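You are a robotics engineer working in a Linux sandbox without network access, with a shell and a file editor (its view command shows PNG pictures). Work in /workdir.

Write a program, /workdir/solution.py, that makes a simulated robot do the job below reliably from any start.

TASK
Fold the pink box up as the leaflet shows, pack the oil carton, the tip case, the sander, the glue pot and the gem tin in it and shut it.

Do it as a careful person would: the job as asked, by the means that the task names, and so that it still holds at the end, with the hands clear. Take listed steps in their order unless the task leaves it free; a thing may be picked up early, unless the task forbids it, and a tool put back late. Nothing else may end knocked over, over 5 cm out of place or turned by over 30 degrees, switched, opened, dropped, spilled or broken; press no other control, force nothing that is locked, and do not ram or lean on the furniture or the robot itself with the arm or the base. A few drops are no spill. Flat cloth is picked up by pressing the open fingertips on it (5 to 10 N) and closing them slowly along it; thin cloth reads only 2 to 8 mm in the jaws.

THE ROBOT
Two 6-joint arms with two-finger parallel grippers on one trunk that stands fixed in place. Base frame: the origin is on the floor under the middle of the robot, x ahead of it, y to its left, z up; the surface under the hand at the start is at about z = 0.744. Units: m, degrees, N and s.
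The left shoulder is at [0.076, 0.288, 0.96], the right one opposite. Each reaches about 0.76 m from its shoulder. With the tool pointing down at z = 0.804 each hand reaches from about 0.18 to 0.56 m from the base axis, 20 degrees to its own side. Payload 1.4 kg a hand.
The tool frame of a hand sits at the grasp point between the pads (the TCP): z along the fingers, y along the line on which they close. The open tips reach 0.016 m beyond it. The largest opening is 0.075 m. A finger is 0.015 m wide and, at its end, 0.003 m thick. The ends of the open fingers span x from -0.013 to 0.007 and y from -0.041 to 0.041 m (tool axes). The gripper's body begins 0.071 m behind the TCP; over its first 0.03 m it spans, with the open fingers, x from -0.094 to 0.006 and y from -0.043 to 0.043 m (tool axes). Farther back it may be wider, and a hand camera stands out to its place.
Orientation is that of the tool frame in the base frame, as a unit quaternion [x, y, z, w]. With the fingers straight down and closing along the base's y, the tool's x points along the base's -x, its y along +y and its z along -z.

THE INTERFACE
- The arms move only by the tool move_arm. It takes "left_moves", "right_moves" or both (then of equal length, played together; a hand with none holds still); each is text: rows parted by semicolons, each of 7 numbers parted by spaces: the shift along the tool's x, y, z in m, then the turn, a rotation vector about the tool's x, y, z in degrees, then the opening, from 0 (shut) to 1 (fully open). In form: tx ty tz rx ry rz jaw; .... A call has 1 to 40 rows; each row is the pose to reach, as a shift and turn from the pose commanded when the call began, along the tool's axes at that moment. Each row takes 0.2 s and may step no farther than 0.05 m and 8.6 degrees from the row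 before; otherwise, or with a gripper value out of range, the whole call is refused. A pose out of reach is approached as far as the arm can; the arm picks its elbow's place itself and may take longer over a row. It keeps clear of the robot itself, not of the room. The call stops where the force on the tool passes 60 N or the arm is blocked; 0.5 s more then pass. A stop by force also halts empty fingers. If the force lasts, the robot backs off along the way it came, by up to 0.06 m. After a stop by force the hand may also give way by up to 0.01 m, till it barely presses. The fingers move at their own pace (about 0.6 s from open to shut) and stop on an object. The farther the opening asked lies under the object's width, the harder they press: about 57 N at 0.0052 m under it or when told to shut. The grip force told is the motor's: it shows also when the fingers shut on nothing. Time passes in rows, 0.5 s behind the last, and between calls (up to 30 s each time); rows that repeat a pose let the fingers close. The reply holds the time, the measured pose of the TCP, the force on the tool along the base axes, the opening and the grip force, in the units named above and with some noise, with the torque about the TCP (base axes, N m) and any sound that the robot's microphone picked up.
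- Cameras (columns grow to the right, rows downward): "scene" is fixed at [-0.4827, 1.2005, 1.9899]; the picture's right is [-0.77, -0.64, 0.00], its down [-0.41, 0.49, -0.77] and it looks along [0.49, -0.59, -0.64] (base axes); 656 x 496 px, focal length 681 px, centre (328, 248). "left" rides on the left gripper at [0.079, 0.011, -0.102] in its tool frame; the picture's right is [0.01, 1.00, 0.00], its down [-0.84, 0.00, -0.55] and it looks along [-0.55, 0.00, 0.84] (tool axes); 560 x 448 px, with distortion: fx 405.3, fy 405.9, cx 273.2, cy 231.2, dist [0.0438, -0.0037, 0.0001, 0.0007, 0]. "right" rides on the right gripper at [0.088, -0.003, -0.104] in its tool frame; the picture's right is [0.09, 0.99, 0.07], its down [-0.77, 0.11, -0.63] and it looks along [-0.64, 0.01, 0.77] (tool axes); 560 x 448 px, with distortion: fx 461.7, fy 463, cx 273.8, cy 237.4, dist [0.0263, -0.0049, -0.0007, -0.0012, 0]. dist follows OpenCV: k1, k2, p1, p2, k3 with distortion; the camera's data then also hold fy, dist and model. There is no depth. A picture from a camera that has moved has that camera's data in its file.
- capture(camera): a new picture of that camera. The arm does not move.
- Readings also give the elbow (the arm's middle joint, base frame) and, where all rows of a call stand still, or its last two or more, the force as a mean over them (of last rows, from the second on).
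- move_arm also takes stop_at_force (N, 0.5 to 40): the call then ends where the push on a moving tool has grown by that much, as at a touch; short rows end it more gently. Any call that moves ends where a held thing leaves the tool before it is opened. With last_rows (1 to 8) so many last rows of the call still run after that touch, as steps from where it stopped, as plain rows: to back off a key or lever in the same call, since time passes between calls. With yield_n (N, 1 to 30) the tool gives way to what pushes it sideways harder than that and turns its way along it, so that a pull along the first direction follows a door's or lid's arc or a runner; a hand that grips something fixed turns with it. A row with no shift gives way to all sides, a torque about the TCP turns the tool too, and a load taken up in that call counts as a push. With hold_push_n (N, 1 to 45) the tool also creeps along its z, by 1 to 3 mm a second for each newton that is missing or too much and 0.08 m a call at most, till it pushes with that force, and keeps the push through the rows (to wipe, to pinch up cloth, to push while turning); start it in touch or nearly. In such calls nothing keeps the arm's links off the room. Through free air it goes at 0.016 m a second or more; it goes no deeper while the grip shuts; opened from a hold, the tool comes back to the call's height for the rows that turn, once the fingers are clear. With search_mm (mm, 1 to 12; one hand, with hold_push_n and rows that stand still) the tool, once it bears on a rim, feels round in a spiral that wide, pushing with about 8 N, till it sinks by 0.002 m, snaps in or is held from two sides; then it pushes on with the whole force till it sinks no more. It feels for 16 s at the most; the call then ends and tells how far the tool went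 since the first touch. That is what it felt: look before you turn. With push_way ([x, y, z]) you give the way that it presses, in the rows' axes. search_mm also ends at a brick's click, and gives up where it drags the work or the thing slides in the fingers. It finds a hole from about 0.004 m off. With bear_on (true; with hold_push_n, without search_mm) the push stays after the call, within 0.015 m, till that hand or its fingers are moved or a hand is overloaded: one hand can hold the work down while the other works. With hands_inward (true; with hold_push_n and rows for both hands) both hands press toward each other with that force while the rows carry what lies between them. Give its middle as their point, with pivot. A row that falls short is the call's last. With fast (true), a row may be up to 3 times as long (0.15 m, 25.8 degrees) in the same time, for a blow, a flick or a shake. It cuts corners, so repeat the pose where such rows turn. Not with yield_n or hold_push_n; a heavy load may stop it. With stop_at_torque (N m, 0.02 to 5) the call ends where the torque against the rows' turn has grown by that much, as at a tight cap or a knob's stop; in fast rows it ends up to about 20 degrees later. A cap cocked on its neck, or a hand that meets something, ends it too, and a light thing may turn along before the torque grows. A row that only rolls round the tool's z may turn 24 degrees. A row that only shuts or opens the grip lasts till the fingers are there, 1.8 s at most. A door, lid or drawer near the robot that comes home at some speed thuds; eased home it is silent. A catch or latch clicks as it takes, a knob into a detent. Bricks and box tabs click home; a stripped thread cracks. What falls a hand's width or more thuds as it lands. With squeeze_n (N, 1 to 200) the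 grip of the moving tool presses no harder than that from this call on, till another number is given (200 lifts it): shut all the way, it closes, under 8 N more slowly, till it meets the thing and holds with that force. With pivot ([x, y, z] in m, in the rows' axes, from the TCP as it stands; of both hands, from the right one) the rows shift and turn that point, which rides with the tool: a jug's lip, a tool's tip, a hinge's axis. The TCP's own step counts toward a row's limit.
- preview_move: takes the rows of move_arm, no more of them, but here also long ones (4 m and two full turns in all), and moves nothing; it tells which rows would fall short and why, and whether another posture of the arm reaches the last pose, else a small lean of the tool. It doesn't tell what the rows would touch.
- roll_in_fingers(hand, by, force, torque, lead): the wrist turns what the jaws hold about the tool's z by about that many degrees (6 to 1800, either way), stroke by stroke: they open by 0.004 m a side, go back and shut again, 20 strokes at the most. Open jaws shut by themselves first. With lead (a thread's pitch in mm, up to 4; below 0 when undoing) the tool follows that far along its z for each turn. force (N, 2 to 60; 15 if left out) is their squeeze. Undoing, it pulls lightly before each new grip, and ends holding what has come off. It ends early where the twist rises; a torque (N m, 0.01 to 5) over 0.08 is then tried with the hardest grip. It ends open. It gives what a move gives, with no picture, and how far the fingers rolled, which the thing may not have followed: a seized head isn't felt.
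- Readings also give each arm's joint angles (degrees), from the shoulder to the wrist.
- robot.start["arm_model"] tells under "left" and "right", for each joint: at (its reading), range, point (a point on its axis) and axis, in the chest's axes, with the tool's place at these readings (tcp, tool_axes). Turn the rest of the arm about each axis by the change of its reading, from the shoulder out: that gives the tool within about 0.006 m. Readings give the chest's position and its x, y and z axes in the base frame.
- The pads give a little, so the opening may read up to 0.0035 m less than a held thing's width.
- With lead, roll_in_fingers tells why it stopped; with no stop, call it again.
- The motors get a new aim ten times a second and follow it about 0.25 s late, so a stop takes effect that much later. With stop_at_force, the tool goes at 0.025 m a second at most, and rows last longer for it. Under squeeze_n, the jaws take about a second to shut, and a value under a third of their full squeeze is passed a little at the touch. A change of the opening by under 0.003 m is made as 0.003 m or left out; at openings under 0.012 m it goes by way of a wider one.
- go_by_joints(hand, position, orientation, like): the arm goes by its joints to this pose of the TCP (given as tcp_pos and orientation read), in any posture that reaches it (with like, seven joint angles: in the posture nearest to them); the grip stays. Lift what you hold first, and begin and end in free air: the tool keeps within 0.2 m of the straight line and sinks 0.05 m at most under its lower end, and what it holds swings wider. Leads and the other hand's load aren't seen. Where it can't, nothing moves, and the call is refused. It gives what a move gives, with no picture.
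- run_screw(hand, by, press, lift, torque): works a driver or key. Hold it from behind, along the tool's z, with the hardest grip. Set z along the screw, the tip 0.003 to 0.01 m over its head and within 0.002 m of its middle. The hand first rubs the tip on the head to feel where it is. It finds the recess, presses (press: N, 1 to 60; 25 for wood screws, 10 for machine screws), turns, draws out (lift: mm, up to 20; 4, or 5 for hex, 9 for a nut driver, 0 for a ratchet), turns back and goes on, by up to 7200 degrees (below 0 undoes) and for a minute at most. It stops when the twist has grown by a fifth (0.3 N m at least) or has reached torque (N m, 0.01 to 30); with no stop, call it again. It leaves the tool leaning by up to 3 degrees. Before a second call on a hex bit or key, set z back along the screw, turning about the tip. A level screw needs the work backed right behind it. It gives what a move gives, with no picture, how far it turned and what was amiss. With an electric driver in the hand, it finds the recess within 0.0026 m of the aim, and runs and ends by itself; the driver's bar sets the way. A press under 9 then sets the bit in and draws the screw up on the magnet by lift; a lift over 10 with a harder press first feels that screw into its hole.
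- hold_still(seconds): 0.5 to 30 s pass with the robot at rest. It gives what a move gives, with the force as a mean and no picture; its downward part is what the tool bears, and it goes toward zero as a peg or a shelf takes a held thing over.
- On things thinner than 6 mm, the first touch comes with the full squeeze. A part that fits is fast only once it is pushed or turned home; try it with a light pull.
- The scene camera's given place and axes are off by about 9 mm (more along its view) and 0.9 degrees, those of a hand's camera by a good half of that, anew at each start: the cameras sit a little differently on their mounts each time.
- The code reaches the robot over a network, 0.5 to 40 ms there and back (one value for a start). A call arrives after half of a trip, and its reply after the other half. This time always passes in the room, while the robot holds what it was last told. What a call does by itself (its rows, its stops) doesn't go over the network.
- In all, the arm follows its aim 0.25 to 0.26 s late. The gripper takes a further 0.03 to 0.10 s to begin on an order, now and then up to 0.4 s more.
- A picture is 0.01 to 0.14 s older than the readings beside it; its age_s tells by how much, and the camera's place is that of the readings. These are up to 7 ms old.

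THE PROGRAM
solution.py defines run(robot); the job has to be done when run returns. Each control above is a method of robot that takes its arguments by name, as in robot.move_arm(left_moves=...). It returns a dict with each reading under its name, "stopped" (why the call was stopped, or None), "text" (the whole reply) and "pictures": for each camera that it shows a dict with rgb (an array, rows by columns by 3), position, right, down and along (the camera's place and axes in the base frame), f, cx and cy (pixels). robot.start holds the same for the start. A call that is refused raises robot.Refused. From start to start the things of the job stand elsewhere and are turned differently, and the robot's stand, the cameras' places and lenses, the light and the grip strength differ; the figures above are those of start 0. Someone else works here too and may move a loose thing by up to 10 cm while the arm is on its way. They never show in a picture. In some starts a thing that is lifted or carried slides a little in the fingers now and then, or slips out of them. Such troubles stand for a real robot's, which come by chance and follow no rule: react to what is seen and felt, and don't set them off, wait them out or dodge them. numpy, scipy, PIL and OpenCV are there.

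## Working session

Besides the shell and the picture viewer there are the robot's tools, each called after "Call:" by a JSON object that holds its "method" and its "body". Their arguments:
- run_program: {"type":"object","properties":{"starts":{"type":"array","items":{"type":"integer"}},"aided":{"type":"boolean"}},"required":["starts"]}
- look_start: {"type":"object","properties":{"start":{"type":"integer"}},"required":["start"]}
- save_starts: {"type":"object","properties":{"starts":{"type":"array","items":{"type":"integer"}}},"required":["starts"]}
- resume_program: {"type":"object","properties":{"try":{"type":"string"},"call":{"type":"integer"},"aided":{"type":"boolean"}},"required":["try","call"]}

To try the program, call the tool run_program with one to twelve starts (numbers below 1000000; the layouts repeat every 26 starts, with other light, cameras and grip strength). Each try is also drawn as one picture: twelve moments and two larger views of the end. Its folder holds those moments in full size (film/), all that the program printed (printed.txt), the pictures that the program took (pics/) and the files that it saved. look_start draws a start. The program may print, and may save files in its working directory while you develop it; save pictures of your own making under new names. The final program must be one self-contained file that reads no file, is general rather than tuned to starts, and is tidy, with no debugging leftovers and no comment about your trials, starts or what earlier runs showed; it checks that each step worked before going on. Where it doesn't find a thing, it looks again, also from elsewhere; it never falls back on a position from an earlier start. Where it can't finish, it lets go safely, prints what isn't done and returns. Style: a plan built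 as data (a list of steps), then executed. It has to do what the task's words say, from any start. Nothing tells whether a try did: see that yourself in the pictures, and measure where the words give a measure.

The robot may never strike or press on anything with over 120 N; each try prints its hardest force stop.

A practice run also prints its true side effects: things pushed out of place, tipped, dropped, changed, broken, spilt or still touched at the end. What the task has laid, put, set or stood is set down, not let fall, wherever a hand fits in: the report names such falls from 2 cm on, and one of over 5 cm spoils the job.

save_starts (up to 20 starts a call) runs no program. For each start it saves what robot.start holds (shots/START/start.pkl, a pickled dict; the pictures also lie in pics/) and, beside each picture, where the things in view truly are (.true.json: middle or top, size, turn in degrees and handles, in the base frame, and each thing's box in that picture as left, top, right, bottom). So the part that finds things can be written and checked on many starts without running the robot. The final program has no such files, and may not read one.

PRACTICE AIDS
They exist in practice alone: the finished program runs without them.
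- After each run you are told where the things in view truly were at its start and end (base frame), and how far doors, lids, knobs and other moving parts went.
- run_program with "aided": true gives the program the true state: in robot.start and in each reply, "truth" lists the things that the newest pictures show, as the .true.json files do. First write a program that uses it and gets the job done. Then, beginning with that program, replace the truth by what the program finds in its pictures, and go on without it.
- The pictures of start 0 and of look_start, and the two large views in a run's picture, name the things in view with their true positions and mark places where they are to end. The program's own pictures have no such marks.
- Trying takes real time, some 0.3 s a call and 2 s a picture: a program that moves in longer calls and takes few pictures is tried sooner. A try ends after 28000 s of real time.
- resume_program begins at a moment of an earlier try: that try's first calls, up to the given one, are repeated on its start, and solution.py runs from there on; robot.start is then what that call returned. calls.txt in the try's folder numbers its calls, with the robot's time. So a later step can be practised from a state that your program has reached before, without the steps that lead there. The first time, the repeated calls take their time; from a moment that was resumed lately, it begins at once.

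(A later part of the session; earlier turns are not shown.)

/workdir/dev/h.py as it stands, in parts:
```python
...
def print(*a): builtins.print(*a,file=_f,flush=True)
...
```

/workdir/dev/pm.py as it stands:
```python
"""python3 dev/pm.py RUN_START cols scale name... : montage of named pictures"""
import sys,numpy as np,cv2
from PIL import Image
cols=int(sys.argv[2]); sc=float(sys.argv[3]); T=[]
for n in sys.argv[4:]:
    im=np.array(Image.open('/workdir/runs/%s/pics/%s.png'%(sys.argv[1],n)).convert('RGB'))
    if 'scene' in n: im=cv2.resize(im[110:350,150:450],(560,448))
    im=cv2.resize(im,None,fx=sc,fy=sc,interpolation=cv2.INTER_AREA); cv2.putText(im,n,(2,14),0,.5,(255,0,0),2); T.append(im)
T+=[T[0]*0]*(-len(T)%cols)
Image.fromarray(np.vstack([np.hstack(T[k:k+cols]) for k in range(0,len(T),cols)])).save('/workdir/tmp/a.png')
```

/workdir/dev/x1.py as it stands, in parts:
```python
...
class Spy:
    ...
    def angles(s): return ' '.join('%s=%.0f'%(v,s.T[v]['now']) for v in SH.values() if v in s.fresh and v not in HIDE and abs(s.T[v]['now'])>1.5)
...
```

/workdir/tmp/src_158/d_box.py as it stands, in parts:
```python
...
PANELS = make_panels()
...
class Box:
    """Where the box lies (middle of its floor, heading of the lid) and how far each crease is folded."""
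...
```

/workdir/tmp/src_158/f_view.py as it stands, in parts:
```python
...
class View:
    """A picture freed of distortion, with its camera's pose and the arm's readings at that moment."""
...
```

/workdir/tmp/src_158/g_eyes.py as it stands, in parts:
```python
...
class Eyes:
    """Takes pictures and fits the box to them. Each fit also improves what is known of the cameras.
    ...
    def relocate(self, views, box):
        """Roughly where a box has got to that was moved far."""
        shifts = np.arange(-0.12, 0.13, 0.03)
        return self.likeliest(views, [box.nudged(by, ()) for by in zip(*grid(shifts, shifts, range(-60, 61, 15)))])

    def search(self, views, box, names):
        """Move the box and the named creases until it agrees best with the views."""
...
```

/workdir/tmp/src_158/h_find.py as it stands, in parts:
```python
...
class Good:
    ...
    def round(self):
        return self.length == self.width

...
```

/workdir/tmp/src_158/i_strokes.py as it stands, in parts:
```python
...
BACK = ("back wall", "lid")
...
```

View /workdir/tmp/a.png

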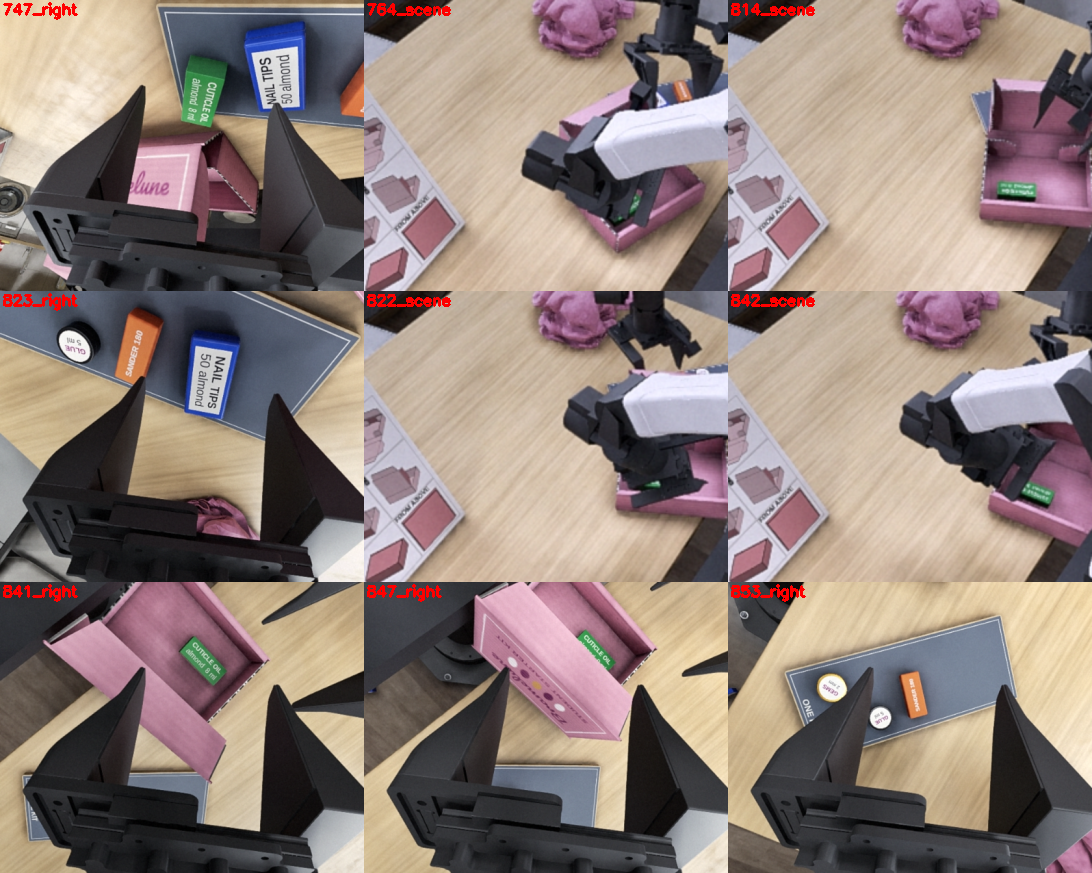

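```bash
cd /workdir && cat > dev/off.py <<'E'
"""offline: python3 dev/off.py RUN_START n n n (number of the left picture of a triple) : box pose by the pictures' own camera data"""
import sys,json,glob,numpy as np
from PIL import Image
exec(''.join(open(f).read() for f in sorted(glob.glob('/workdir/src/*.py'))))
def load(run,n):
    f=glob.glob('/workdir/runs/%s/pics/%03d_*.png'%(run,n))[0]; d=json.load(open(f[:-3]+'json')); d['rgb']=np.array(Image.open(f).convert('RGB'))
    v=View(f.split('_')[-1][:-4],d,None); v.place=np.array(d['position']); v.axes=np.array([d['right'],d['down'],d['along']]).T
    v.card=np.clip((v.pink-0.07)/0.06,-1,1).astype(np.float32); v.free[v.logs.max(2)<np.log(90)]=0; return v
if __name__=='__main__':
  for n in map(int,sys.argv[2:]):
    vs=[load(sys.argv[1],n+k) for k in range(3)]
    b=Box(np.array([.33,.03,float(__import__('os').environ.get('ZT',.745))]),-20,{**dict.fromkeys(PANELS,90.),'floor':0,'back wall':45,'lid':42,'flap':66})
    e=Eyes.__new__(Eyes); b=e.search(vs,e.relocate(vs,b),BACK)
    print(n,(b.origin[:2]*1000).round(),round(b.turn),[b.angles[k] for k in BACK],[(v.place*1000).round() for v in vs[:2]])
E
ZT=.749 python3 dev/off.py 158_start211 744 762 812 820 840 846; python3 dev/pm.py 158_start211 3 0.65 812_left 820_left 840_left
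```

```text
744 [360. 120.] -16 [np.float64(55.0), np.float64(45.0)] [array([ 314.,  307., 1045.]), array([ 577., -183.,  903.])]
762 [360. 116.] -18 [np.float64(43.0), np.float64(50.0)] [array([ 333.,  195., 1091.]), array([ 274.,   91., 1139.])]
812 [312.  74.] -60 [np.float64(30.0), np.float64(65.0)] [array([ 220.,  210., 1097.]), array([ 193.,  -67., 1105.])]
820 [304.  68.] -58 [np.float64(64.0), np.float64(28.0)] [array([ 197.,  171., 1066.]), array([371., -50., 952.])]
840 [210.  60.] -5 [45, 42] [array([ 314.,  147., 1089.]), array([ 231.,   35., 1138.])]
846 [254.  74.] -78 [np.float64(54.0), np.float64(46.0)] [array([ 304.,  106., 1100.]), array([ 260.,  -49., 1156.])]
```

View /workdir/tmp/a.png

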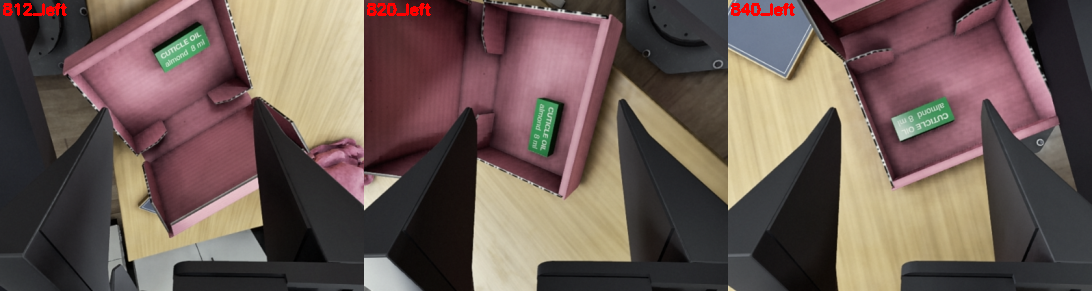

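```bash
cd /workdir && for d in runs/152_start*; do echo -n "${d#runs/152_start}: "; grep -E "^  sight|\.stand" $d/log.txt | sed -n '/sight/,$p' | grep -oE "\.stand [lr]|[a-z]{3} [^ ]+ IN [-0-9,]+" | sed -E 's/\.stand //; s/ [^ ]+ IN / /' | tr '\n' ' ' | cut -c1-200; echo; done; python3 - <<'E'
import pickle,glob,re,collections
C=collections.Counter(); n=0; ex={}
for f in glob.glob('runs/152_start*/log.pkl'):
    for sent,kw,t in pickle.load(open(f,'rb'))['previews']:
        n+=1
        if 'fall short' in t:
            k=re.sub(r'[-\d.]+','#',t); k=re.sub(r'(#, )+#|# to #','#',k)[:170]; C[k]+=1; ex[k]=t
print(n)
for k,c in C.most_common(8): print(c,ex[k][:330].replace('\n',' '))
E
grep -h "\.stand" runs/152_start*/log.txt | grep -vE "rej[0-4] " | cut -c1-120
```

```text
100: r glu -23,-68 r gem -22,-27 r san 26,-43 r oil 28,39 r tip -24,42 r 

101: r oil 28,-48 l tip -21,39 l san 24,45 r glu -23,-67 r gem -23,-24 r 

102: r oil 28,-50 r tip -23,34 r san 28,30 r gem -22,-68 r glu -24,-30 r 

55: r gem -21,-63 r tip 29,-46 r oil -19,31 r san 30,28 r glu -20,-30 r 

60: r oil 31,-39 l tip -24,40 l san 31,48 r glu -22,-63 r gem -21,-22 r 

62: r oil 31,39 r tip -15,41 r san 34,-40 r glu -16,-65 r gem -20,-29 r 

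70: r glu -21,-66 r gem -20,-25 r san -20,38 r tip 29,-39 r oil 30,33 r 

85: r oil 27,-42 r r tip 30,39 r r san -19,36 r glu -20,-67 r gem -20,-30 r 

91: r oil 27,-46 r tip 27,38 r san -21,37 r glu -17,-59 r gem -19,-24 r 

94: r oil 27,-45 r tip -20,40 r san 33,36 r glu -17,-68 r gem -18,-26 r 

97: r oil 28,-42 r r tip 28,33 r san -24,40 r glu -22,-64 r gem -24,-24 l r l r 

98: r oil -19,35 r tip 32,35 r san 30,-44 r glu -20,-71 r gem -19,-32 r 

4376
138 left hand would fall short: row 26, 27, 28, 29 (row 26: the arm would meet the other arm; short by 0.003 m and 1.0 degrees; another posture of the arm reaches the last pose)
58 left hand would fall short: row 23, 24, 25 (row 23: joint 4 at its end (1 is at the shoulder); short by 0.228 m and 142.0 degrees; another posture of the arm reaches the last pose)
42 left hand would fall short: row 23, 24, 36, 37, 38 (row 23: the arm would meet the other arm; short by 0.017 m and 5.0 degrees; another posture of the arm reaches the last pose) right hand would fall short: row 23, 24, 25 (row 23: the arm would meet the other arm; short by 0.008 m and 1.0 degrees; another posture of the arm reac
32 left hand would fall short: row 31 (row 31: the arm would meet the other arm; short by 0.026 m and 0.0 degrees; no clear posture reaches the last pose from here; it does with the tool turned by [0.0, -15.0, 0.0] degrees about the base axes) right hand would fall short: row 24, 25 (row 24: the arm would meet the other arm; short 
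25 right hand would fall short: row 13, 14, 15, 16, 17, 18, 19, 20, 21, 22, 23, 24, 25, 26, 27 (row 13: the arm would meet the robot's body; short by 0.004 m and 1.0 degrees; another posture of the arm reaches the last pose)
21 right hand would fall short: row 15, 16, 17, 18, 21, 22, 23, 24, 25, 26, 27, 28, 29, 30 (row 15: the arm would meet the robot's body; short by 0.018 m and 0.0 degrees; no clear posture reaches the last pose from here; it does with the tool turned by [-2.0, 28.0, 10.0] degrees about the base axes)
14 left hand would fall short: row 28, 29, 30, 31, 32, 33, 34, 35, 36, 37 (row 28: the arm would meet the robot's body; short by 0.034 m and 7.0 degrees; no clear posture reaches the last pose from here; it does with the tool turned by [-7.0, 13.0, -2.0] degrees about the base axes)
12 right hand would fall short: row 32 (row 32: the arm would meet the other arm; short by 0.005 m and 7.0 degrees; another posture of the arm reaches the last pose)
  .stand right -,-,-,2.0,-,-,-,-,-,5.3,-,-,-,-,-,-,-,-,-,-,-,-,-,- rej7 7s
  .stand right -,2.9,-,2.2,5.5,1.0,5.0,1.2,5.2,2.8,-,-,2.2,-,0.2,0.5,-,5.5,0.1,-,1.2,-,1.2 rej16 17s
  .stand right 3.4,-,-,3.0,3.2,-,3.1,1.7,-,3.7,-,-,1.9,-,-,-,-,-,-,-,-,-,-,- rej37 26s
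  .stand right -,2.5,-,2.4,-,2.6,-,-,-,-,-,-,-,-,-,-,-,-,-,-,-,-,-,2.5 rej7 4s
  .stand right -,-,2.3,2.5,-,2.2,-,1.7,-,-,-,2.8,-,2.4,-,5.4,-,-,-,2.7,-,-,-,4.3 rej6 15s
  .stand right -,1.5,-,1.5,3.6,1.4,3.7,1.5,-,1.6,-,1.6,-,1.7 rej40 26s
  .stand right -,-,-,0.4,0.0,-,0.0,-,-,-,0.1 rej5 8s
  .stand right -,-,2.3,2.1,5.5,3.2,-,-,-,5.4,2.2,-,-,-,-,-,-,-,-,-,-,1.4,0.0,0.2 rej6 11s
  .stand right 2.0,-,4.2,4.8,1.5,1.1,2.0,-,-,-,1.5,1.1,1.9,-,0.1,0.5,-,0.1,0.0,3.8,1.0,4.0,1.0 rej14 22s
  .stand right 2.2,1.8,1.9,-,1.7,0.8,-,3.8,0.1,0.5,-,0.0,0.0,1.5,0.8,1.5,0.8 rej16 18s
  .stand right -,2.5,-,2.1,-,2.1,-,0.8,-,2.2,0.1,0.2,-,-,0.0,-,0.8,-,0.8 rej32 28s
  .stand right -,1.6,-,2.5,-,-,-,1.6,-,-,1.1,0.9,0.0,1.1,-,1.1,0.0,1.7,1.4,1.7,1.4 rej32 27s
  .stand right 2.9,1.6,-,-,-,-,-,1.9,-,-,2.1,0.9,0.1,0.4,0.6,0.1,0.0,2.1,0.9,2.1,0.9 rej40 32s
  .stand right -,-,-,0.0,0.0,0.4,-,0.0,0.0,1.2,0.0,-,0.0 rej6 9s
  .stand right -,5.6,-,3.3,4.6,3.9,-,1.8,-,2.7,5.5,-,-,5.6,-,3.3,-,-,-,1.4,-,2.7,0.0,0.2 rej6 13s
```

```bash
cd /workdir && wc -l src/* && cat src/l*.py
```

```text
    66 src/a_head.py
   113 src/b_arm.py
   210 src/c_rig.py
   140 src/d_box.py
   161 src/e_plan.py
   107 src/f_view.py
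   181 src/g_eyes.py
   199 src/h_find.py
   233 src/i_strokes.py
   151 src/j_job.py
   340 src/k_fold.py
   160 src/l_pack.py
   120 src/m_shut.py
    46 src/z_run.py
  2227 total


GOODS = ("oil carton", "tip case", "sander", "glue pot", "gem tin")
# Places on the floor (mm) that leave room for the fingers, the wings and the flap.
CUBOID_SLOTS = [(29, -41, 0), (29, 37, 0), (-21, 40, 0)]
TIN_SLOTS = [(-21, -21, 0), (-21, -62, 0)]


def free_slots(job, good):
    slots = np.array(TIN_SLOTS if good.round else CUBOID_SLOTS) / 1000
    taken = sum((other.block.distance(slots) < 0.01 for other in job.packed.values()), np.zeros(len(slots)))
    return slots[taken == taken.min()] + CARD / 2 * Z


def floor_at(job, place):
    place = np.r_[place[:2], job.box.origin[2]]
    on_board, in_box = (block.distance(place) < 0.001 for block in (job.planner.obstacles["board"], job.box.slab("floor")))
    return job.planner.table + (CARD if in_box else BOARD * on_board)


def in_box_axes(job, good):
    return replace(good, origin=(good.origin - job.box.origin) @ rot(Z, job.box.turn),
                   turn=0 if good.round else good.turn - job.box.turn)


def tick_off(job):
    """Count as packed what lies in the box, clear of where the wings and the flap come down."""
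    for name, good in list(job.goods.items()):
        u, v, _ = in_box_axes(job, good).corners.T
        if -0.058 < u.min() and u.max() < 0.08 and abs(v).max() < 0.089:
            job.packed[name] = in_box_axes(job, forget(job, name))


def note(job, goods):
    job.goods |= goods
    job.planner.obstacles |= {name: good.block for name, good in goods.items()}
    return goods


def sight(job, views):
    """Note the unpacked goods that the views show, and return them. On the pink floor, hues can deceive."""
    def possible(name, good):
        if name in job.packed or any(other.near(in_box_axes(job, good)) for other in job.packed.values()):
            return False
        return name in job.carried or job.box.slab("floor").distance(good.origin) > 0.01

    return note(job, {name: good for view in views for name, good in find_goods(view, partial(floor_at, job))
                      if possible(name, good)})


def forget(job, name):
    del job.planner.obstacles[name]
    return job.goods.pop(name)


def seek(job, name, *first):
    """Look for a thing: at the given places, then on and around the board and the box."""
    board, box = job.planner.obstacles["board"], job.box.origin
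    board.high[2] = BOARD  # from now on each thing on it is kept clear of singly
    around = [board.shift + board.turn @ (x, y, 0) for x, y in ((0, 0), (0.13, 0), (-0.13, 0), (0, 0.1), (0, -0.1))]
    for place, swing in zip((*first, *around, (board.shift + box) / 2, box), cycle((-30, 10))):
        with suppress(Failed):
            if name in sight(job, job.pictures([box, place], swing, 78)[:2]):
                return tick_off(job)
    raise Failed(f"the {name} is nowhere to be seen")


def effort(job, good):
    """The cost of the best way to pick a thing up."""
    return min(job.planner.rate(picking(h, good), repeat(job.box), 1)[1][0] for h in HANDS)


def rake(job, name):
    """Rake a thing over the board to where it is easier to pick up. Tells whether that was worth while."""
    def trouble(by):
        way = good.corners + np.linspace(0.3, 1, 4)[:, None, None] * by
        room = min([other.block.distance(way).mean(0).min() for other in job.goods.values()], default=1)
        moved = replace(good, origin=good.origin + by)
        return effort(job, moved) + 0.4 * shortfall(max(room, 0), 0.015) + 50 * max(board.distance(moved.origin + 0.3 * by), 0)

    board, now, good = job.planner.obstacles["board"], effort(job, job.goods[name]), forget(job, name)
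    length, turn = grid((0.04, 0.07), np.arange(0, 360, 30) + good.turn)
    shifts = length[:, None] * rot(Z, turn)[:, :, 0]
    troubles = np.array([trouble(by) for by in shifts])
    note(job, {name: good})
    strokes = [raking(h, name, good, shifts[k], troubles[k] - troubles.min()) for k in np.argsort(troubles)[:8] for h in HANDS]
    choice = job.cheapest(([job.box] * 5, [stroke, job.viewer(OTHER[stroke.hand], job.box.origin, 5)]) for stroke in strokes)
    if troubles.min() + choice[0] / 2 + 0.3 > now:
        return False
    hand, way, _ = job.engage(choice)
    forget(job, name)
    job.rig.settle(hand, way[1:])
    seek(job, name, way[3].at)
    return True


@contextmanager
def carrying(job, hand):
    """If a move fails, lower what the hand holds before it is let go."""
    try:
        yield
    except Failed:
        aim = job.rig.aim[hand].about(TIP)
        if job.rig.gap(hand) > 0.012:
            job.rig.move({hand: replace(aim.shifted((floor_at(job, aim.at) + 0.01 - aim.at[2]) * Z), jaw=0)}, 0.04)
        raise


def stow(job, name):
    """Take a thing with a light grip, set it down in its slot and see where it lies."""
    def draft(box, hand):
        return [box] * 8, [packing(hand, planned, box, free_slots(job, planned)), job.viewer(OTHER[hand], box.origin, 8)]

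    rig, planned = job.rig, job.goods[name]
    hand, way, _ = job.engage(job.stand(draft, (0.34, 0.04, -25)))
    box = job.box
    job.glance()
    forget(job, name)
    if name not in sight(job, [job.eyes.take(hand)]):
        before, job.unseen[name] = job.unseen.get(name), planned
        if not (before and before.near(planned)):
            raise Failed(f"the {name} is not to be seen from close by")
        note(job, {name: planned})  # a look from elsewhere has shown that it does lie here
    good = job.goods[name]
    if not good.near(planned):
        raise Failed(f"the {name} is not where it was")
    good = replace(forget(job, name), turn=planned.turn + wrap(good.turn - planned.turn, 180))
    _, above, hover, grasp, lifted = (aim.carried(planned, good) for aim in way[:5])
    over, low, laid = (replace(aim.carried(box, job.box), jaw=0) for aim in way[5:])

    rig.squeeze = 7
    rig.move({hand: above})
    if rig.settle(hand, [hover, grasp])[2] < -0.011:
        raise Failed(f"the fingers do not get down beside the {name}")
    for gap in (good.width - 0.005, 0):  # told to shut at once, the fingers could overshoot and crush it
        rig.move({hand: [replace(rig.aim[hand], jaw=gap / OPENING)] * 6})
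    job.expect(hand, 0.018, 0.045, f"the fingers missed the {name}")
    job.carried.add(name)
    with carrying(job, hand):
        rig.move({hand: replace(lifted, jaw=0)})
        rig.travel(job.planner.route({hand: over}, job.box)[0], {hand: over})
        job.expect(hand, 0.012, 0.045, f"the {name} has slipped out")
        rig.settle(hand, [low, replace(laid.shifted(0.004 * Z), force=-Z)])  # a carton must not be pressed on the floor
    jaw = (rig.gap(hand) + 0.012) / OPENING
    rig.move({hand: [replace(rig.aim[hand], jaw=jaw), replace(over, jaw=jaw)]}, rows=5)
    rig.squeeze = 200
    seek(job, name, job.box.origin, laid.at)


def pack(job, name):
    """A thing that is hard to get at waits for the easier ones, or is raked to a better place."""
    for missing in (other for other in GOODS if other not in job.goods | job.packed):
        with suppress(Failed):
            seek(job, missing)
    if name not in job.packed and job.goods:
        efforts = {other: effort(job, good) for other, good in job.goods.items()}
        first = name if efforts.get(name, 1) < 0.7 else min(efforts, key=efforts.get)
        if efforts[first] < 0.7 or not rake(job, first):
            stow(job, first)
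    return name in job.packed
```

```bash
cd /workdir && cat src/j*.py src/z*.py
```

```text
class Job:
    """What is known of the work, and the doings that all steps share."""

    def __init__(self, robot):
        self.rig = Rig(robot)
        self.eyes, self.planner = Eyes(self.rig), Planner(self.rig)
        self.box = Box(np.array([0.4, 0.15, TABLE]), 0)  # where to look first
        self.goods = {}  # where each thing to pack was last seen
        self.unseen = {}  # where a close look has failed to show a thing
        self.carried = set()  # things that a hand has held, and that may so be in the box
        self.packed = {}  # where each packed thing lies, in the box's own axes
        self.begun = []  # hands and joint angles with which the latest move began
        self.achieved = set()

    @property
    def loose(self):
        """The creases that are bent, and not locked by the front wall's tabs."""
        locked = LOCKED if "front wall" in self.achieved else ()
        return [name for name, angle in self.box.angles.items() if abs(angle) > 3 and name not in locked]

    def choose(self, boxes, strokes):
        """Cost, route and ways of the best pair of candidates that the robot's own check allows."""
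        for cost, ways in islice(self.planner.ranking(boxes, strokes), 7):
            route, price = self.planner.route({h: way[0] for h, way in ways.items()}, boxes[0])
            if price < 2 and all(self.rig.allows(route, ways, spare) for spare in (0.005, 0)):
                return cost, route, ways
        return np.inf, None, None

    def engage(self, choice):
        """Bring the hands to the beginnings of the chosen ways."""
        _, route, ways = choice
        if not ways:
            raise Failed("the hands find no room")
        self.begun = list(zip(HANDS, route[-1]))
        self.rig.travel(route, {h: way[0] for h, way in ways.items()})
        return next(iter(ways)), *ways.values()

    def cheapest(self, drafts):
        return min((self.choose(*draft) for draft in drafts), key=lambda choice: choice[0])

    def viewer(self, hand, target, count=1, swing=0, dip=60):
        return viewing(hand, self.eyes.mount[hand], target, swing - 50 * SIGN[hand], count, dip)

    def pictures(self, targets, swing=0, dip=60):
        self.engage(self.choose([self.box], [self.viewer(h, target, 1, swing, dip) for h, target in zip(HANDS, targets)]))
        return [self.eyes.take(camera) for camera in Eyes.CAMERAS]

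    def adopt(self, box, share):
        if share > Eyes.ENOUGH:
            self.box, self.planner.table = box, box.origin[2] - CARD / 2
        return share > Eyes.ENOUGH

    def look(self, *creases):
        """Find the box's place and the angles of these creases, from elsewhere if need be."""
        best = 0
        for swing, wanted in ((0, 0.7), (30, Eyes.SURE), (-30, Eyes.ENOUGH)):
            middles = [self.box.place(name, PANELS[name].outline.mean(0)) for name in creases]
            targets, views = [np.mean([self.box.rim.mean(0), *middles * 3], 0)] * 2, []
            if "inner wall" in creases:  # which may stand edge-on to the usual views
                views += self.pictures(targets, 20 - swing, 38)
            views += self.pictures(targets, swing)
            box = self.eyes.search(views, self.eyes.relocate(views[-3:], self.box) if swing else self.box, creases)
            box, share = self.eyes.fit(views, box, sorted({*creases, *self.loose}))
            if share > best - 0.05 and self.adopt(box, share):
                best = max(best, share)
            if best > wanted:
                return
        raise Failed("the box is not to be made out")

    def glance(self, *creases):
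        """Follow a small shift of the box and the folding of these creases, with the hands where they are."""
        views, box = [self.eyes.take(camera) for camera in Eyes.CAMERAS], self.box
        for name in creases:
            box = self.eyes.scan(views, box, name)
        if not self.adopt(*self.eyes.fit(views, box, sorted({*creases, *self.loose}), (20, 12, 8, 5, 3))):
            raise Failed("the box is not where it was")
        if np.abs(self.box.rim - box.rim).max() > 0.04:
            raise Failed("the box has moved")

    def stand(self, draft, station):
        """Choose how to do a move. If it can't be done well here, first shift the box toward the station."""
        choice = self.cheapest(draft(self.box, h) for h in HANDS)
        here = np.r_[self.box.origin[:2], self.box.turn]
        least, goal = choice[0] + self.planner.overhang(here) + min(self.planner.crowding(self.box, here), 1) - 0.5, None
        for count, box in enumerate(self.planner.stations(self.box, station) if least > 0.5 else ()):
            cost = self.cheapest(draft(box, h) for h in HANDS)[0]
            if cost < least:
                least, goal = cost, box
            if least < 0.6 + 0.1 * count:
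                break
        if goal:
            self.shift(goal)
            return self.cheapest(draft(self.box, h) for h in HANDS * 2)
        return choice

    def shift(self, goal):
        """Move the box: by a side if one stands, else with fingertips on its floor."""
        path = self.planner.path(self.box, goal)[0]
        boxes = [path[0]] * 2 + path + [path[-1]] * 2
        strokes = [gripping(h, boxes, side_grip(side), [0.45] * 2 + [0] * len(path) + [0.45] * 2)
                   for h in HANDS for side in self.box.standing]
        hand, way, _ = self.engage(self.cheapest(
            (boxes, [stroke, self.viewer(OTHER[stroke.hand], self.box.origin, len(boxes))])
            for stroke in strokes or [sliding(h, boxes) for h in HANDS]))
        self.rig.move({hand: way[1:3]}, rows=4)
        self.rig.move({hand: [aim.shifted(0.004 * Z) if strokes else aim for aim in way[2:-2]]}, 0.06)
        self.rig.move({hand: way[-3:]}, rows=3)
        self.box = goal
        self.look()

    @contextmanager
    def holding(self, draft, station):
        """One hand holds the box while the other does a move. Gives that hand, its way and the holder's.

        The draft makes the box's states and both hands' strokes from a box and the working hand."""
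        hand, way, hold = self.engage(self.stand(draft, station))
        planned = self.box
        self.rig.move({OTHER[hand]: hold[1:4]}, 0.06, 4)
        self.glance()
        way, hold = ([aim.carried(planned, self.box) for aim in aims] for aims in (way, hold))
        yield hand, way, hold
        self.rig.move({OTHER[hand]: hold[2::-1]}, rows=3)

    def let_go(self):
        """Open what grips and draw both hands back along their fingers."""
        rig = self.rig
        rig.relax()
        rig.squeeze, top = 200, self.box.rim[:, 2].max() + 0.03
        opened = {h: replace(aim, jaw=min(1, aim.jaw + 0.25)) for h, aim in rig.aim.items()}
        with suppress(Failed):
            rig.move(opened, rows=3)
            rig.move({h: backed(aim, 0.06 * (aim.at[2] < top)) for h, aim in opened.items()})
        rig.relax()

    def expect(self, hand, least, most, complaint):
        if not least < self.rig.gap(hand) < most:
            raise Failed(complaint)

    def recover(self, subject):
        """Let go, and see what has become of the box before the hands go elsewhere."""
        self.planner.shunned += self.begun
        self.let_go()
        creases = [name for name in PANELS if name in subject]
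        for chain in (FRONT, BACK):
            if any(chain[0] in lineage(name) for name in creases):
                creases = dict.fromkeys((*chain, *creases))
        for see in (self.glance, self.look) if "blank" in self.achieved else ():
            with suppress(Failed):
                see(*creases)


@dataclass
class Step:
    """An attempt on a subject; it is repeated until it reports that it has worked."""

    title: str
    attempt: callable
    subject: str
    tries: int = 7


PLAN = [
    Step("find the", survey, "blank"),
    Step("fold up the", fold_sides, "left side and right side", 16),
    *(Step("fold in the", fold_ear, f"{side} {end} ear") for side in HANDS[::-1] for end in ("front", "back")),
    Step("fold and lock the", fold_front, "front wall"),
    Step("raise the", fold_back, "back wall"),
    *(Step("fold in the", fold_wing, f"{side} wing") for side in HANDS),
    Step("fold in the", fold_flap, "flap"),
    *(Step("pack the", pack, name, 16) for name in GOODS),
    Step("shut the", shut_lid, "lid"),
]


def carry_out(job, step):
    job.planner.shunned.clear()
    for _ in range(step.tries):
        try:
            if step.subject in job.achieved or step.attempt(job, step.subject):
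                job.achieved.add(step.subject)
                return True
        except (Failed, job.rig.robot.Refused) as trouble:
            print(f"{step.subject}: {trouble}")
            job.recover(step.subject)
    return False


def run(robot):
    job = Job(robot)
    for number, step in enumerate(PLAN):
        if not carry_out(job, step):
            job.let_go()
            print("Not done:", "; ".join(f"{step.title} {step.subject}" for step in PLAN[number:]))
            return
    print("The box is folded, packed and shut.")
```

```bash
cd /workdir && cat src/a_head.py src/b_arm.py src/c_rig.py
```

```text
"""Fold the pink mailer box as its leaflet shows, pack the five goods and shut the lid."""
import re
from contextlib import contextmanager, suppress
from copy import copy
from dataclasses import dataclass, field, replace
from functools import cached_property, partial
from itertools import cycle, islice, repeat

import cv2
import numpy as np
from scipy.linalg import block_diag
from scipy.ndimage import map_coordinates
from scipy.optimize import approx_fprime, least_squares
from scipy.spatial.transform import Rotation

HANDS = ("left", "right")
OTHER = {"left": "right", "right": "left"}
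SIGN = {"left": 1, "right": -1}
X, Y, Z = np.eye(3)
DOWN = np.diag([-1.0, 1.0, -1.0])
TIP = np.array([-0.003, 0.0, 0.016])  # middle of the fingertips, tool axes
OPENING = 0.075
TABLE = 0.744  # nominal height; the cameras measure it


class Failed(Exception):
    """A step could not be brought to its end."""


def rot(axis, degrees):
    """Rotation matrix about a unit axis; an array of angles gives a stack of them."""
    a = np.radians(np.asarray(degrees, float))[..., None, None]
    k = np.cross(np.eye(3), axis)
    return np.eye(3) + np.sin(a) * k + (1 - np.cos(a)) * (k @ k)


def rotvec(matrix):
    return Rotation.from_matrix(matrix).as_rotvec()


def unrotvec(vector):
    return Rotation.from_rotvec(vector).as_matrix()


def unit(vectors):
    return vectors / (np.linalg.norm(vectors, axis=-1, keepdims=True) + 1e-12)


def grid(*ranges):
    """Every combination of the ranges' values, as one flat array for each range."""
    return [values.ravel() for values in np.meshgrid(*ranges, indexing="ij")]


def wrap(degrees, period=360):
    return (degrees + period / 2) % period - period / 2


def heading(vector):
    return np.degrees(np.arctan2(vector[1], vector[0]))


def attitude(azimuth, tilt, roll=0):
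    """Tool axes with the fingers tilted from straight down toward an azimuth, then rolled."""
    return rot(Z, azimuth) @ rot(Y, -np.asarray(tilt)) @ rot(Z, roll) @ DOWN


class Arm:
    """Kinematics and joint springs of one arm."""

    JOINTS = [0, 1, 3, 4, 5, 6]
    SQUARE = np.array([0.0, 0.0, 90.0, 0.0, 90.0, 0.0])  # upper arm upright, the rest level
    STIFFNESS = np.array([80.0, 80.0, 80.0, 10.0, 10.0, 10.0])  # N m / rad

    # Balls (mm) that fill a finger (tool x, z, radius), the gripper (tool x, y, z, radius)
    # and the arm (link, ahead of and above the wrist in the square posture, radius).
    FINGER = np.array([(2, 13, 3), (-7, 13, 3), (2, 0, 4), (-16, 0, 4), (0, -14, 6), (-26, -14, 6),
                       (-2, -29, 8), (-20, -29, 8), (-38, -29, 8), (-5, -44, 11), (-30, -44, 11),
                       (-58, -46, 11), (-82, -56, 11)]) / 1000
    GRIPPER = np.array([(x, y, -66, 18) for x in (-8, -42, -76) for y in (-28, 28)]
                       + [(-44, 0, z, 31) for z in (-95, -130, -165)]
                       + [(20, 0, -110, 10), (50, 0, -110, 10), (90, 0, -113, 22)]) / 1000
    LINKS = [(3, 74, 55, 38), (3, 30, 40, 28), (2, 0, 0, 40), (2, -60, 0, 32), (2, -110, 0, 32),
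             (2, -160, 0, 32), (2, -210, -10, 40), (2, -245, -60, 60)]
    RADII = np.r_[FINGER[:, 2], FINGER[:, 2], GRIPPER[:, 3], np.array(LINKS)[:, 3] / 1000]
    FINGERS = 2 * len(FINGER)
    GROUPS = np.split(np.arange(len(RADII)), [13, 26, 32, 35, 38, 41])  # balls that make one convex part

    def __init__(self, start, hand):
        model = start["arm_model"][hand]
        chest, origin = np.array(start["chest axes"]), np.array(start["chest position"])
        self.shift = np.zeros(3)  # where the arm truly stands, from where the model has it
        self.zero = np.array(model["at"])[self.JOINTS]
        self.limits = np.array(model["range"])[self.JOINTS]
        self.points = np.array(model["point"])[self.JOINTS] @ chest + origin
        axes = np.array(model["axis"])[self.JOINTS] @ chest
        self.axes = axes / np.linalg.norm(axes, axis=1)[:, None]
        self.tcp = np.array(model["tcp"]) @ chest + origin
        self.tool = unrotvec(rotvec((np.array(model["tool_axes"]) @ chest).T))
        links, shifts = self.links(self.SQUARE)
        self.tcp, self.tool = self.forward(self.SQUARE)
        self.points = np.einsum("kij,kj->ki", links, self.points) + shifts
        self.axes = np.round(np.einsum("kij,kj->ki", links, self.axes))
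        self.zero = self.SQUARE

    def links(self, q):
        """Turn and shift of each link from where it is in the square posture."""
        turn, shift, turns, shifts = np.eye(3), self.shift, [], []
        for k, (point, axis) in enumerate(zip(self.points, self.axes)):
            after = turn @ rot(axis, q[..., k] - self.zero[k])
            turn, shift = after, shift + (turn - after) @ point
            turns.append(turn)
            shifts.append(shift)
        return np.stack(turns, -3), np.stack(shifts, -2)

    def forward(self, q):
        turns, shifts = self.links(q)
        return turns[..., 5, :, :] @ self.tcp + shifts[..., 5, :], turns[..., 5, :, :] @ self.tool

    def inverse(self, tcp, axes):
        """Joint angles for a pose, and the room (degrees) left to the joints' ends."""
        base, shoulder, elbow, wrist, knuckle, flange = self.points
        centre = np.array([knuckle[0], flange[1], flange[2]])
        hand = axes @ self.tool.T
        w = tcp + hand @ (centre - self.tcp) - base - self.shift
        yaw = np.degrees(np.arctan2(w[..., 1], w[..., 0]))
        hand = rot(Z, -yaw) @ hand
        pitch = np.arctan2(-hand[..., 2, 0], hand[..., 0, 0])
        swing = np.degrees(np.arcsin(np.clip(hand[..., 1, 0], -1, 1)))
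        rest = rot(Z, -swing) @ rot(Y, -np.degrees(pitch)) @ hand
        roll = np.degrees(np.arctan2(rest[..., 2, 1], rest[..., 1, 1]))
        fore, last = elbow - wrist, centre[0] - wrist[0]
        a, b = elbow[2] - shoulder[2], np.hypot(fore[0], fore[2])
        out = np.hypot(w[..., 0], w[..., 1]) - last * np.cos(pitch) - (shoulder - base)[0]
        up = w[..., 2] + last * np.sin(pitch) - (shoulder - base)[2]
        cosine = (out ** 2 + up ** 2 - a * a - b * b) / (2 * a * b)
        bend = np.arccos(np.clip(cosine, -1, 1))
        q1 = np.degrees(np.arctan2(out, up) - np.arctan2(b * np.sin(bend), a + b * np.cos(bend)))
        q2 = np.degrees(bend + np.arctan2(-fore[2], -fore[0]))
        q = np.stack([yaw * self.axes[0, 2], q1, q2, np.degrees(pitch) - q1 - q2 + 90,
                      90 + swing * self.axes[4, 2], roll * self.axes[5, 0]], -1)
        room = np.minimum(q - self.limits[:, 0], self.limits[:, 1] - q).min(-1)
        return q, np.minimum(room, np.degrees(bend) - 15 - 100 * np.maximum(cosine - 1, 0))

    def hinges(self, q):
        """Axis of each joint and a point on it."""
        turns, shifts = self.links(q)
        return (np.einsum("...kij,kj->...ki", turns, self.axes),
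                np.einsum("...kij,kj->...ki", turns, self.points) + shifts)

    def strain(self, q, point, force):
        """How far (degrees) the joints' aims must lead for the point to push with this force.

        The lead is limited, since the robot takes a very long one for a blocked arm."""
        axes, points = self.hinges(q)
        levers = np.cross(axes, point[..., None, :] - points)
        turns = np.einsum("...ki,...i->...k", levers, force) / self.STIFFNESS
        lead = np.linalg.norm(np.einsum("...ki,...k->...i", levers, turns), axis=-1, keepdims=True)
        return np.degrees(turns / np.maximum(lead / 0.205, 1))

    def sag(self, q):
        """How far (degrees) the hand's weight bends the joints beyond their readings."""
        tcp, axes = self.forward(q)
        return 0.085 * self.strain(q, tcp + axes @ [-0.03, 0, -0.12], -13 * Z)

    def led(self, aim):
        """Joint angles to command for an aim, with some lead to spare."""
        q = self.inverse(*aim.pose)[0]
        return np.clip(q + self.strain(q, aim.at, 1.1 * aim.force), self.limits[:, 0] + 0.5, self.limits[:, 1] - 0.5)

    def balls(self, q, jaw):
        """Middles of the balls that fill fingers, gripper and forearm."""
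        turns, shifts = self.links(q)
        x, z, radius = self.FINGER.T
        hand = np.vstack([np.c_[x, side * (jaw * OPENING / 2 + radius - 0.001), z] for side in (1, -1)]
                         + [self.GRIPPER[:, :3]]) @ self.tool.T + self.tcp
        parts = [(5, hand)] + [(k, self.points[3] + np.array([[ahead, 0, above]]) / 1000)
                               for k, ahead, above, _ in self.LINKS]
        return np.concatenate([points @ np.swapaxes(turns[..., k, :, :], -1, -2) + shifts[..., k, None, :]
                               for k, points in parts], -2)
@dataclass
class Aim:
    """Where a point of the tool is to be, and the force with which it is to push there.

    While a move is being chosen, places and axes are stacks: one entry for each candidate."""

    at: np.ndarray
    axes: np.ndarray
    jaw: float = 0.0
    force: np.ndarray = field(default_factory=lambda: np.zeros(3))
    point: np.ndarray = field(default_factory=TIP.copy)

    def about(self, point):
        return replace(self, at=self.at + self.axes @ (point - self.point), point=point)

    def shifted(self, by):
        return replace(self, at=self.at + by, force=np.zeros(3))

    def carried(self, old, new):
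        """The same aim at a box that has since been moved."""
        turn = rot(Z, new.turn - old.turn)
        return replace(self, at=new.origin + (self.at - old.origin) @ turn.T, axes=turn @ self.axes)

    def pick(self, index):
        return replace(self, at=self.at[index] if self.at.ndim > 1 else self.at, axes=self.axes[index])

    @property
    def pose(self):
        return self.at - self.axes @ self.point, self.axes


class Rig:
    """Both arms, commanded by aims in the base frame."""

    FRICTION = np.array([0.1, 0.5, 0.25, 0.3, 0.2, 0.3])  # degrees by which a joint trails

    def __init__(self, robot):
        self.robot, self.reply = robot, robot.start
        self.arm = {h: Arm(robot.start, h) for h in HANDS}
        self.offset = {h: np.zeros(6) for h in HANDS}  # true joint angles less their readings
        self.sent = {h: self.reading(h) for h in HANDS}
        self.lead = {h: np.zeros(6) for h in HANDS}
        self.aim = {h: Aim(self.where(h), self.axes(h), 1.0) for h in HANDS}
        self.squeeze, self.clicks = 200, 0
        self.adrift = False  # after a stop, the poses that the robot counts from are known only roughly

    def reading(self, hand):
        return (np.array(self.reply[hand + "_tcp_pos"]),
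                Rotation.from_quat(self.reply[hand + "_orientation"]).as_matrix())

    def joints(self, hand):
        arm, (tcp, axes) = self.arm[hand], self.reading(hand)
        q = arm.inverse(tcp + arm.shift, axes)[0]
        return q + arm.sag(q)

    def axes(self, hand):
        return self.arm[hand].forward(self.joints(hand) + self.offset[hand])[1]

    def where(self, hand, point=TIP):
        tcp, axes = self.arm[hand].forward(self.joints(hand) + self.offset[hand])
        return tcp + axes @ point

    def gap(self, hand):
        return self.reply[hand + "_gripper_width"]

    def course(self, hand, first, last, rows):
        """Poses to command on the straight way between two aims."""
        arm, first = self.arm[hand], first.about(last.point)
        s = np.linspace(0, 1, rows + 1)[:, None]
        at = first.at + s * (last.at - first.at)
        axes = first.axes @ unrotvec(s * rotvec(first.axes.T @ last.axes))
        q = arm.inverse(at - axes @ last.point, axes)[0]
        return self.command(hand, q, arm.strain(q, at, first.force + s * (last.force - first.force)),
                            first.jaw + s[:, 0] * (last.jaw - first.jaw))

    def command(self, hand, q, strain, jaws):
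        """Poses to command so that the joints, soft and with friction, pass through these angles."""
        steps, q = np.diff(q, axis=0), (q + strain)[1:]
        for k, step in enumerate(steps):
            self.lead[hand] = np.clip(self.lead[hand] + 2 * step, -self.FRICTION, self.FRICTION)
            q[k] += self.lead[hand]
        return list(zip(*self.commanded(hand, q), jaws[1:]))

    def commanded(self, hand, q):
        """The pose to ask for, so that the joints' aims are truly these angles."""
        arm = self.arm[hand]
        q = q - arm.sag(q) - self.offset[hand]
        tcp, axes = arm.forward(np.clip(q, arm.limits[:, 0] + 0.5, arm.limits[:, 1] - 0.5))
        return tcp - arm.shift, axes

    def travel(self, route, aims):
        """Take the arms through rows of joint angles (left, then right) to these aims."""
        if self.adrift:
            self.anchor()
        poses = {h: self.command(h, route[:, HANDS.index(h)], 0, [a.jaw] * len(route)) for h, a in aims.items()}
        self.aim.update(aims)
        self.send(poses)

    def move(self, aims, speed=0.08, rows=1):
        """Take each hand through its aim or list of aims, in at least so many rows for each."""
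        ways = {h: a if isinstance(a, list) else [a] for h, a in aims.items()}
        poses = {h: [] for h in ways}
        for k in range(max(map(len, ways.values()))):
            ends = {h: way[min(k, len(way) - 1)] for h, way in ways.items()}
            need = [rows]
            for h, end in ends.items():
                now = self.aim[h].about(end.point)
                need += [np.linalg.norm(end.at - now.at) / (0.2 * speed),
                         np.degrees(np.linalg.norm(rotvec(now.axes.T @ end.axes))) / 7.5,
                         np.linalg.norm(end.force - now.force) / 5]
            for h, end in ends.items():
                poses[h] += self.course(h, self.aim[h], end, int(np.ceil(max(need))))
                self.aim[h] = end
        self.send(poses)

    def settle(self, hand, aims):
        """Go through these aims, making up in free air for what the joints' friction leaves. Returns the last miss."""
        offset = np.zeros(3)
        for aim in aims:
            offset[2] = 0
            for _ in range(4):
                self.move({hand: replace(aim, at=aim.at + offset)}, 0.04, 3)
                miss = aim.at - self.where(hand, aim.point)
                if aim.force.any() or abs(miss).max() < 0.0025:
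                    break
                offset = np.clip(offset + 0.7 * miss, -0.008, 0.008)
        return miss

    def insist(self, hand, aims):
        """Go through these aims, pushing harder or softer till the hand truly gets to each.

        What it needs more along one aim's push, it needs along the next one's too."""
        extra, most = np.zeros(3), np.array([5, 5, 15])
        for before, aim in zip(aims[:1] + aims, aims):
            extra = np.clip(extra @ unit(before.force) * unit(aim.force), -most, most)
            for _ in range(9):
                self.move({hand: replace(aim, force=aim.force + extra)}, 0.06, 3)
                miss = aim.at - self.where(hand, aim.point)
                extra = np.clip(extra + miss * [150, 150, 300 if miss[2] < 0 else 150], -most, most)
                if abs(miss).max() < 0.004:
                    break

    def spell(self, hand, poses):
        """Rows of text for poses; the rotation vectors run on smoothly beyond half a turn."""
        (origin, axes), last, rows = self.sent[hand], np.zeros(3), []
        for place, turned, jaw in poses:
            turn = np.degrees(rotvec(axes.T @ turned))
            last = min(turn, turn - 360 * turn / max(np.linalg.norm(turn), 1e-9), key=lambda t: np.linalg.norm(t - last))
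            rows.append(" ".join(f"{v:.5f}" for v in (*(place - origin) @ axes, *last, jaw)))
        return "; ".join(rows)

    def allows(self, route, ways, spare=0.0):
        """Whether the robot's own check lets the arms take this route and then these ways, with room to spare to its body."""
        moves = {}
        for h, way in ways.items():
            q = [*route[np.unique(np.linspace(1, len(route) - 1, 40 - len(way)).astype(int)), HANDS.index(h)],
                 *(self.arm[h].led(replace(aim, at=aim.at - spare * X)) for aim in way)]
            moves[h + "_moves"] = self.spell(h, [(*self.commanded(h, row), way[0].jaw) for row in q])
        try:
            return "fall short" not in self.robot.preview_move(**moves)["text"]
        except self.robot.Refused:
            return False

    def send(self, poses):
        """Play commanded poses, split so that no row and no call is too long."""
        count = max(map(len, poses.values()))
        rows, before = [], dict(self.sent)
        for row in zip(*(poses.get(h, [(*self.sent[h], self.aim[h].jaw)] * count) for h in HANDS)):
            row = dict(zip(HANDS, row))
            steps = {h: (p - before[h][0], rotvec(before[h][1].T @ r)) for h, (p, r, _) in row.items()}
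            parts = 1 + int(max(max(np.linalg.norm(d) / 0.049, np.degrees(np.linalg.norm(t)) / 8.4)
                                for d, t in steps.values()))
            for s in np.arange(1, parts + 1) / parts:
                rows.append({h: (before[h][0] + s * d, before[h][1] @ unrotvec(s * t), row[h][2])
                             for h, (d, t) in steps.items()})
            before = row
        for k in range(0, len(rows), 40):
            moves = {h + "_moves": self.spell(h, [row[h] for row in rows[k:k + 40]]) for h in HANDS}
            self.reply = self.robot.move_arm(**moves, squeeze_n=self.squeeze)
            self.sent = {h: pose[:2] for h, pose in rows[k:k + 40][-1].items()}
            self.clicks += self.reply["text"].count("click")
            if self.reply["stopped"] or "out of reach" in self.reply["text"]:
                return self.carry_on(rows[k:])

    def carry_on(self, rows):
        """After a call that ended early: go on if only the card has left the fingers."""
        why = self.reply["stopped"] or "a pose was out of reach"
        harmless = re.search(r"row (\d+).*left the tool", why)
        self.sent, self.adrift = {h: self.reading(h) for h in HANDS}, True
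        if not harmless:
            self.relax()
            raise Failed(why)
        self.send({h: [row[h] for row in rows[int(harmless[1]) - 1:]] for h in HANDS})

    def anchor(self):
        """Command the last poses outright."""
        with suppress(self.robot.Refused):
            for h, (place, axes) in self.sent.items():
                self.reply = self.robot.go_by_joints(hand=h, position=place.tolist(), like=self.reply[h + "_joint angles"],
                                                     orientation=Rotation.from_matrix(axes).as_quat().tolist())
            self.adrift = False

    def relax(self):
        """Command both hands to where they are."""
        self.sent = {h: self.reading(h) for h in HANDS}
        self.aim = {h: Aim(self.where(h), self.axes(h), min(self.gap(h) / OPENING, 1)) for h in HANDS}
        self.anchor()

    def wait(self, seconds):
        self.reply = self.robot.hold_still(seconds=seconds)
```

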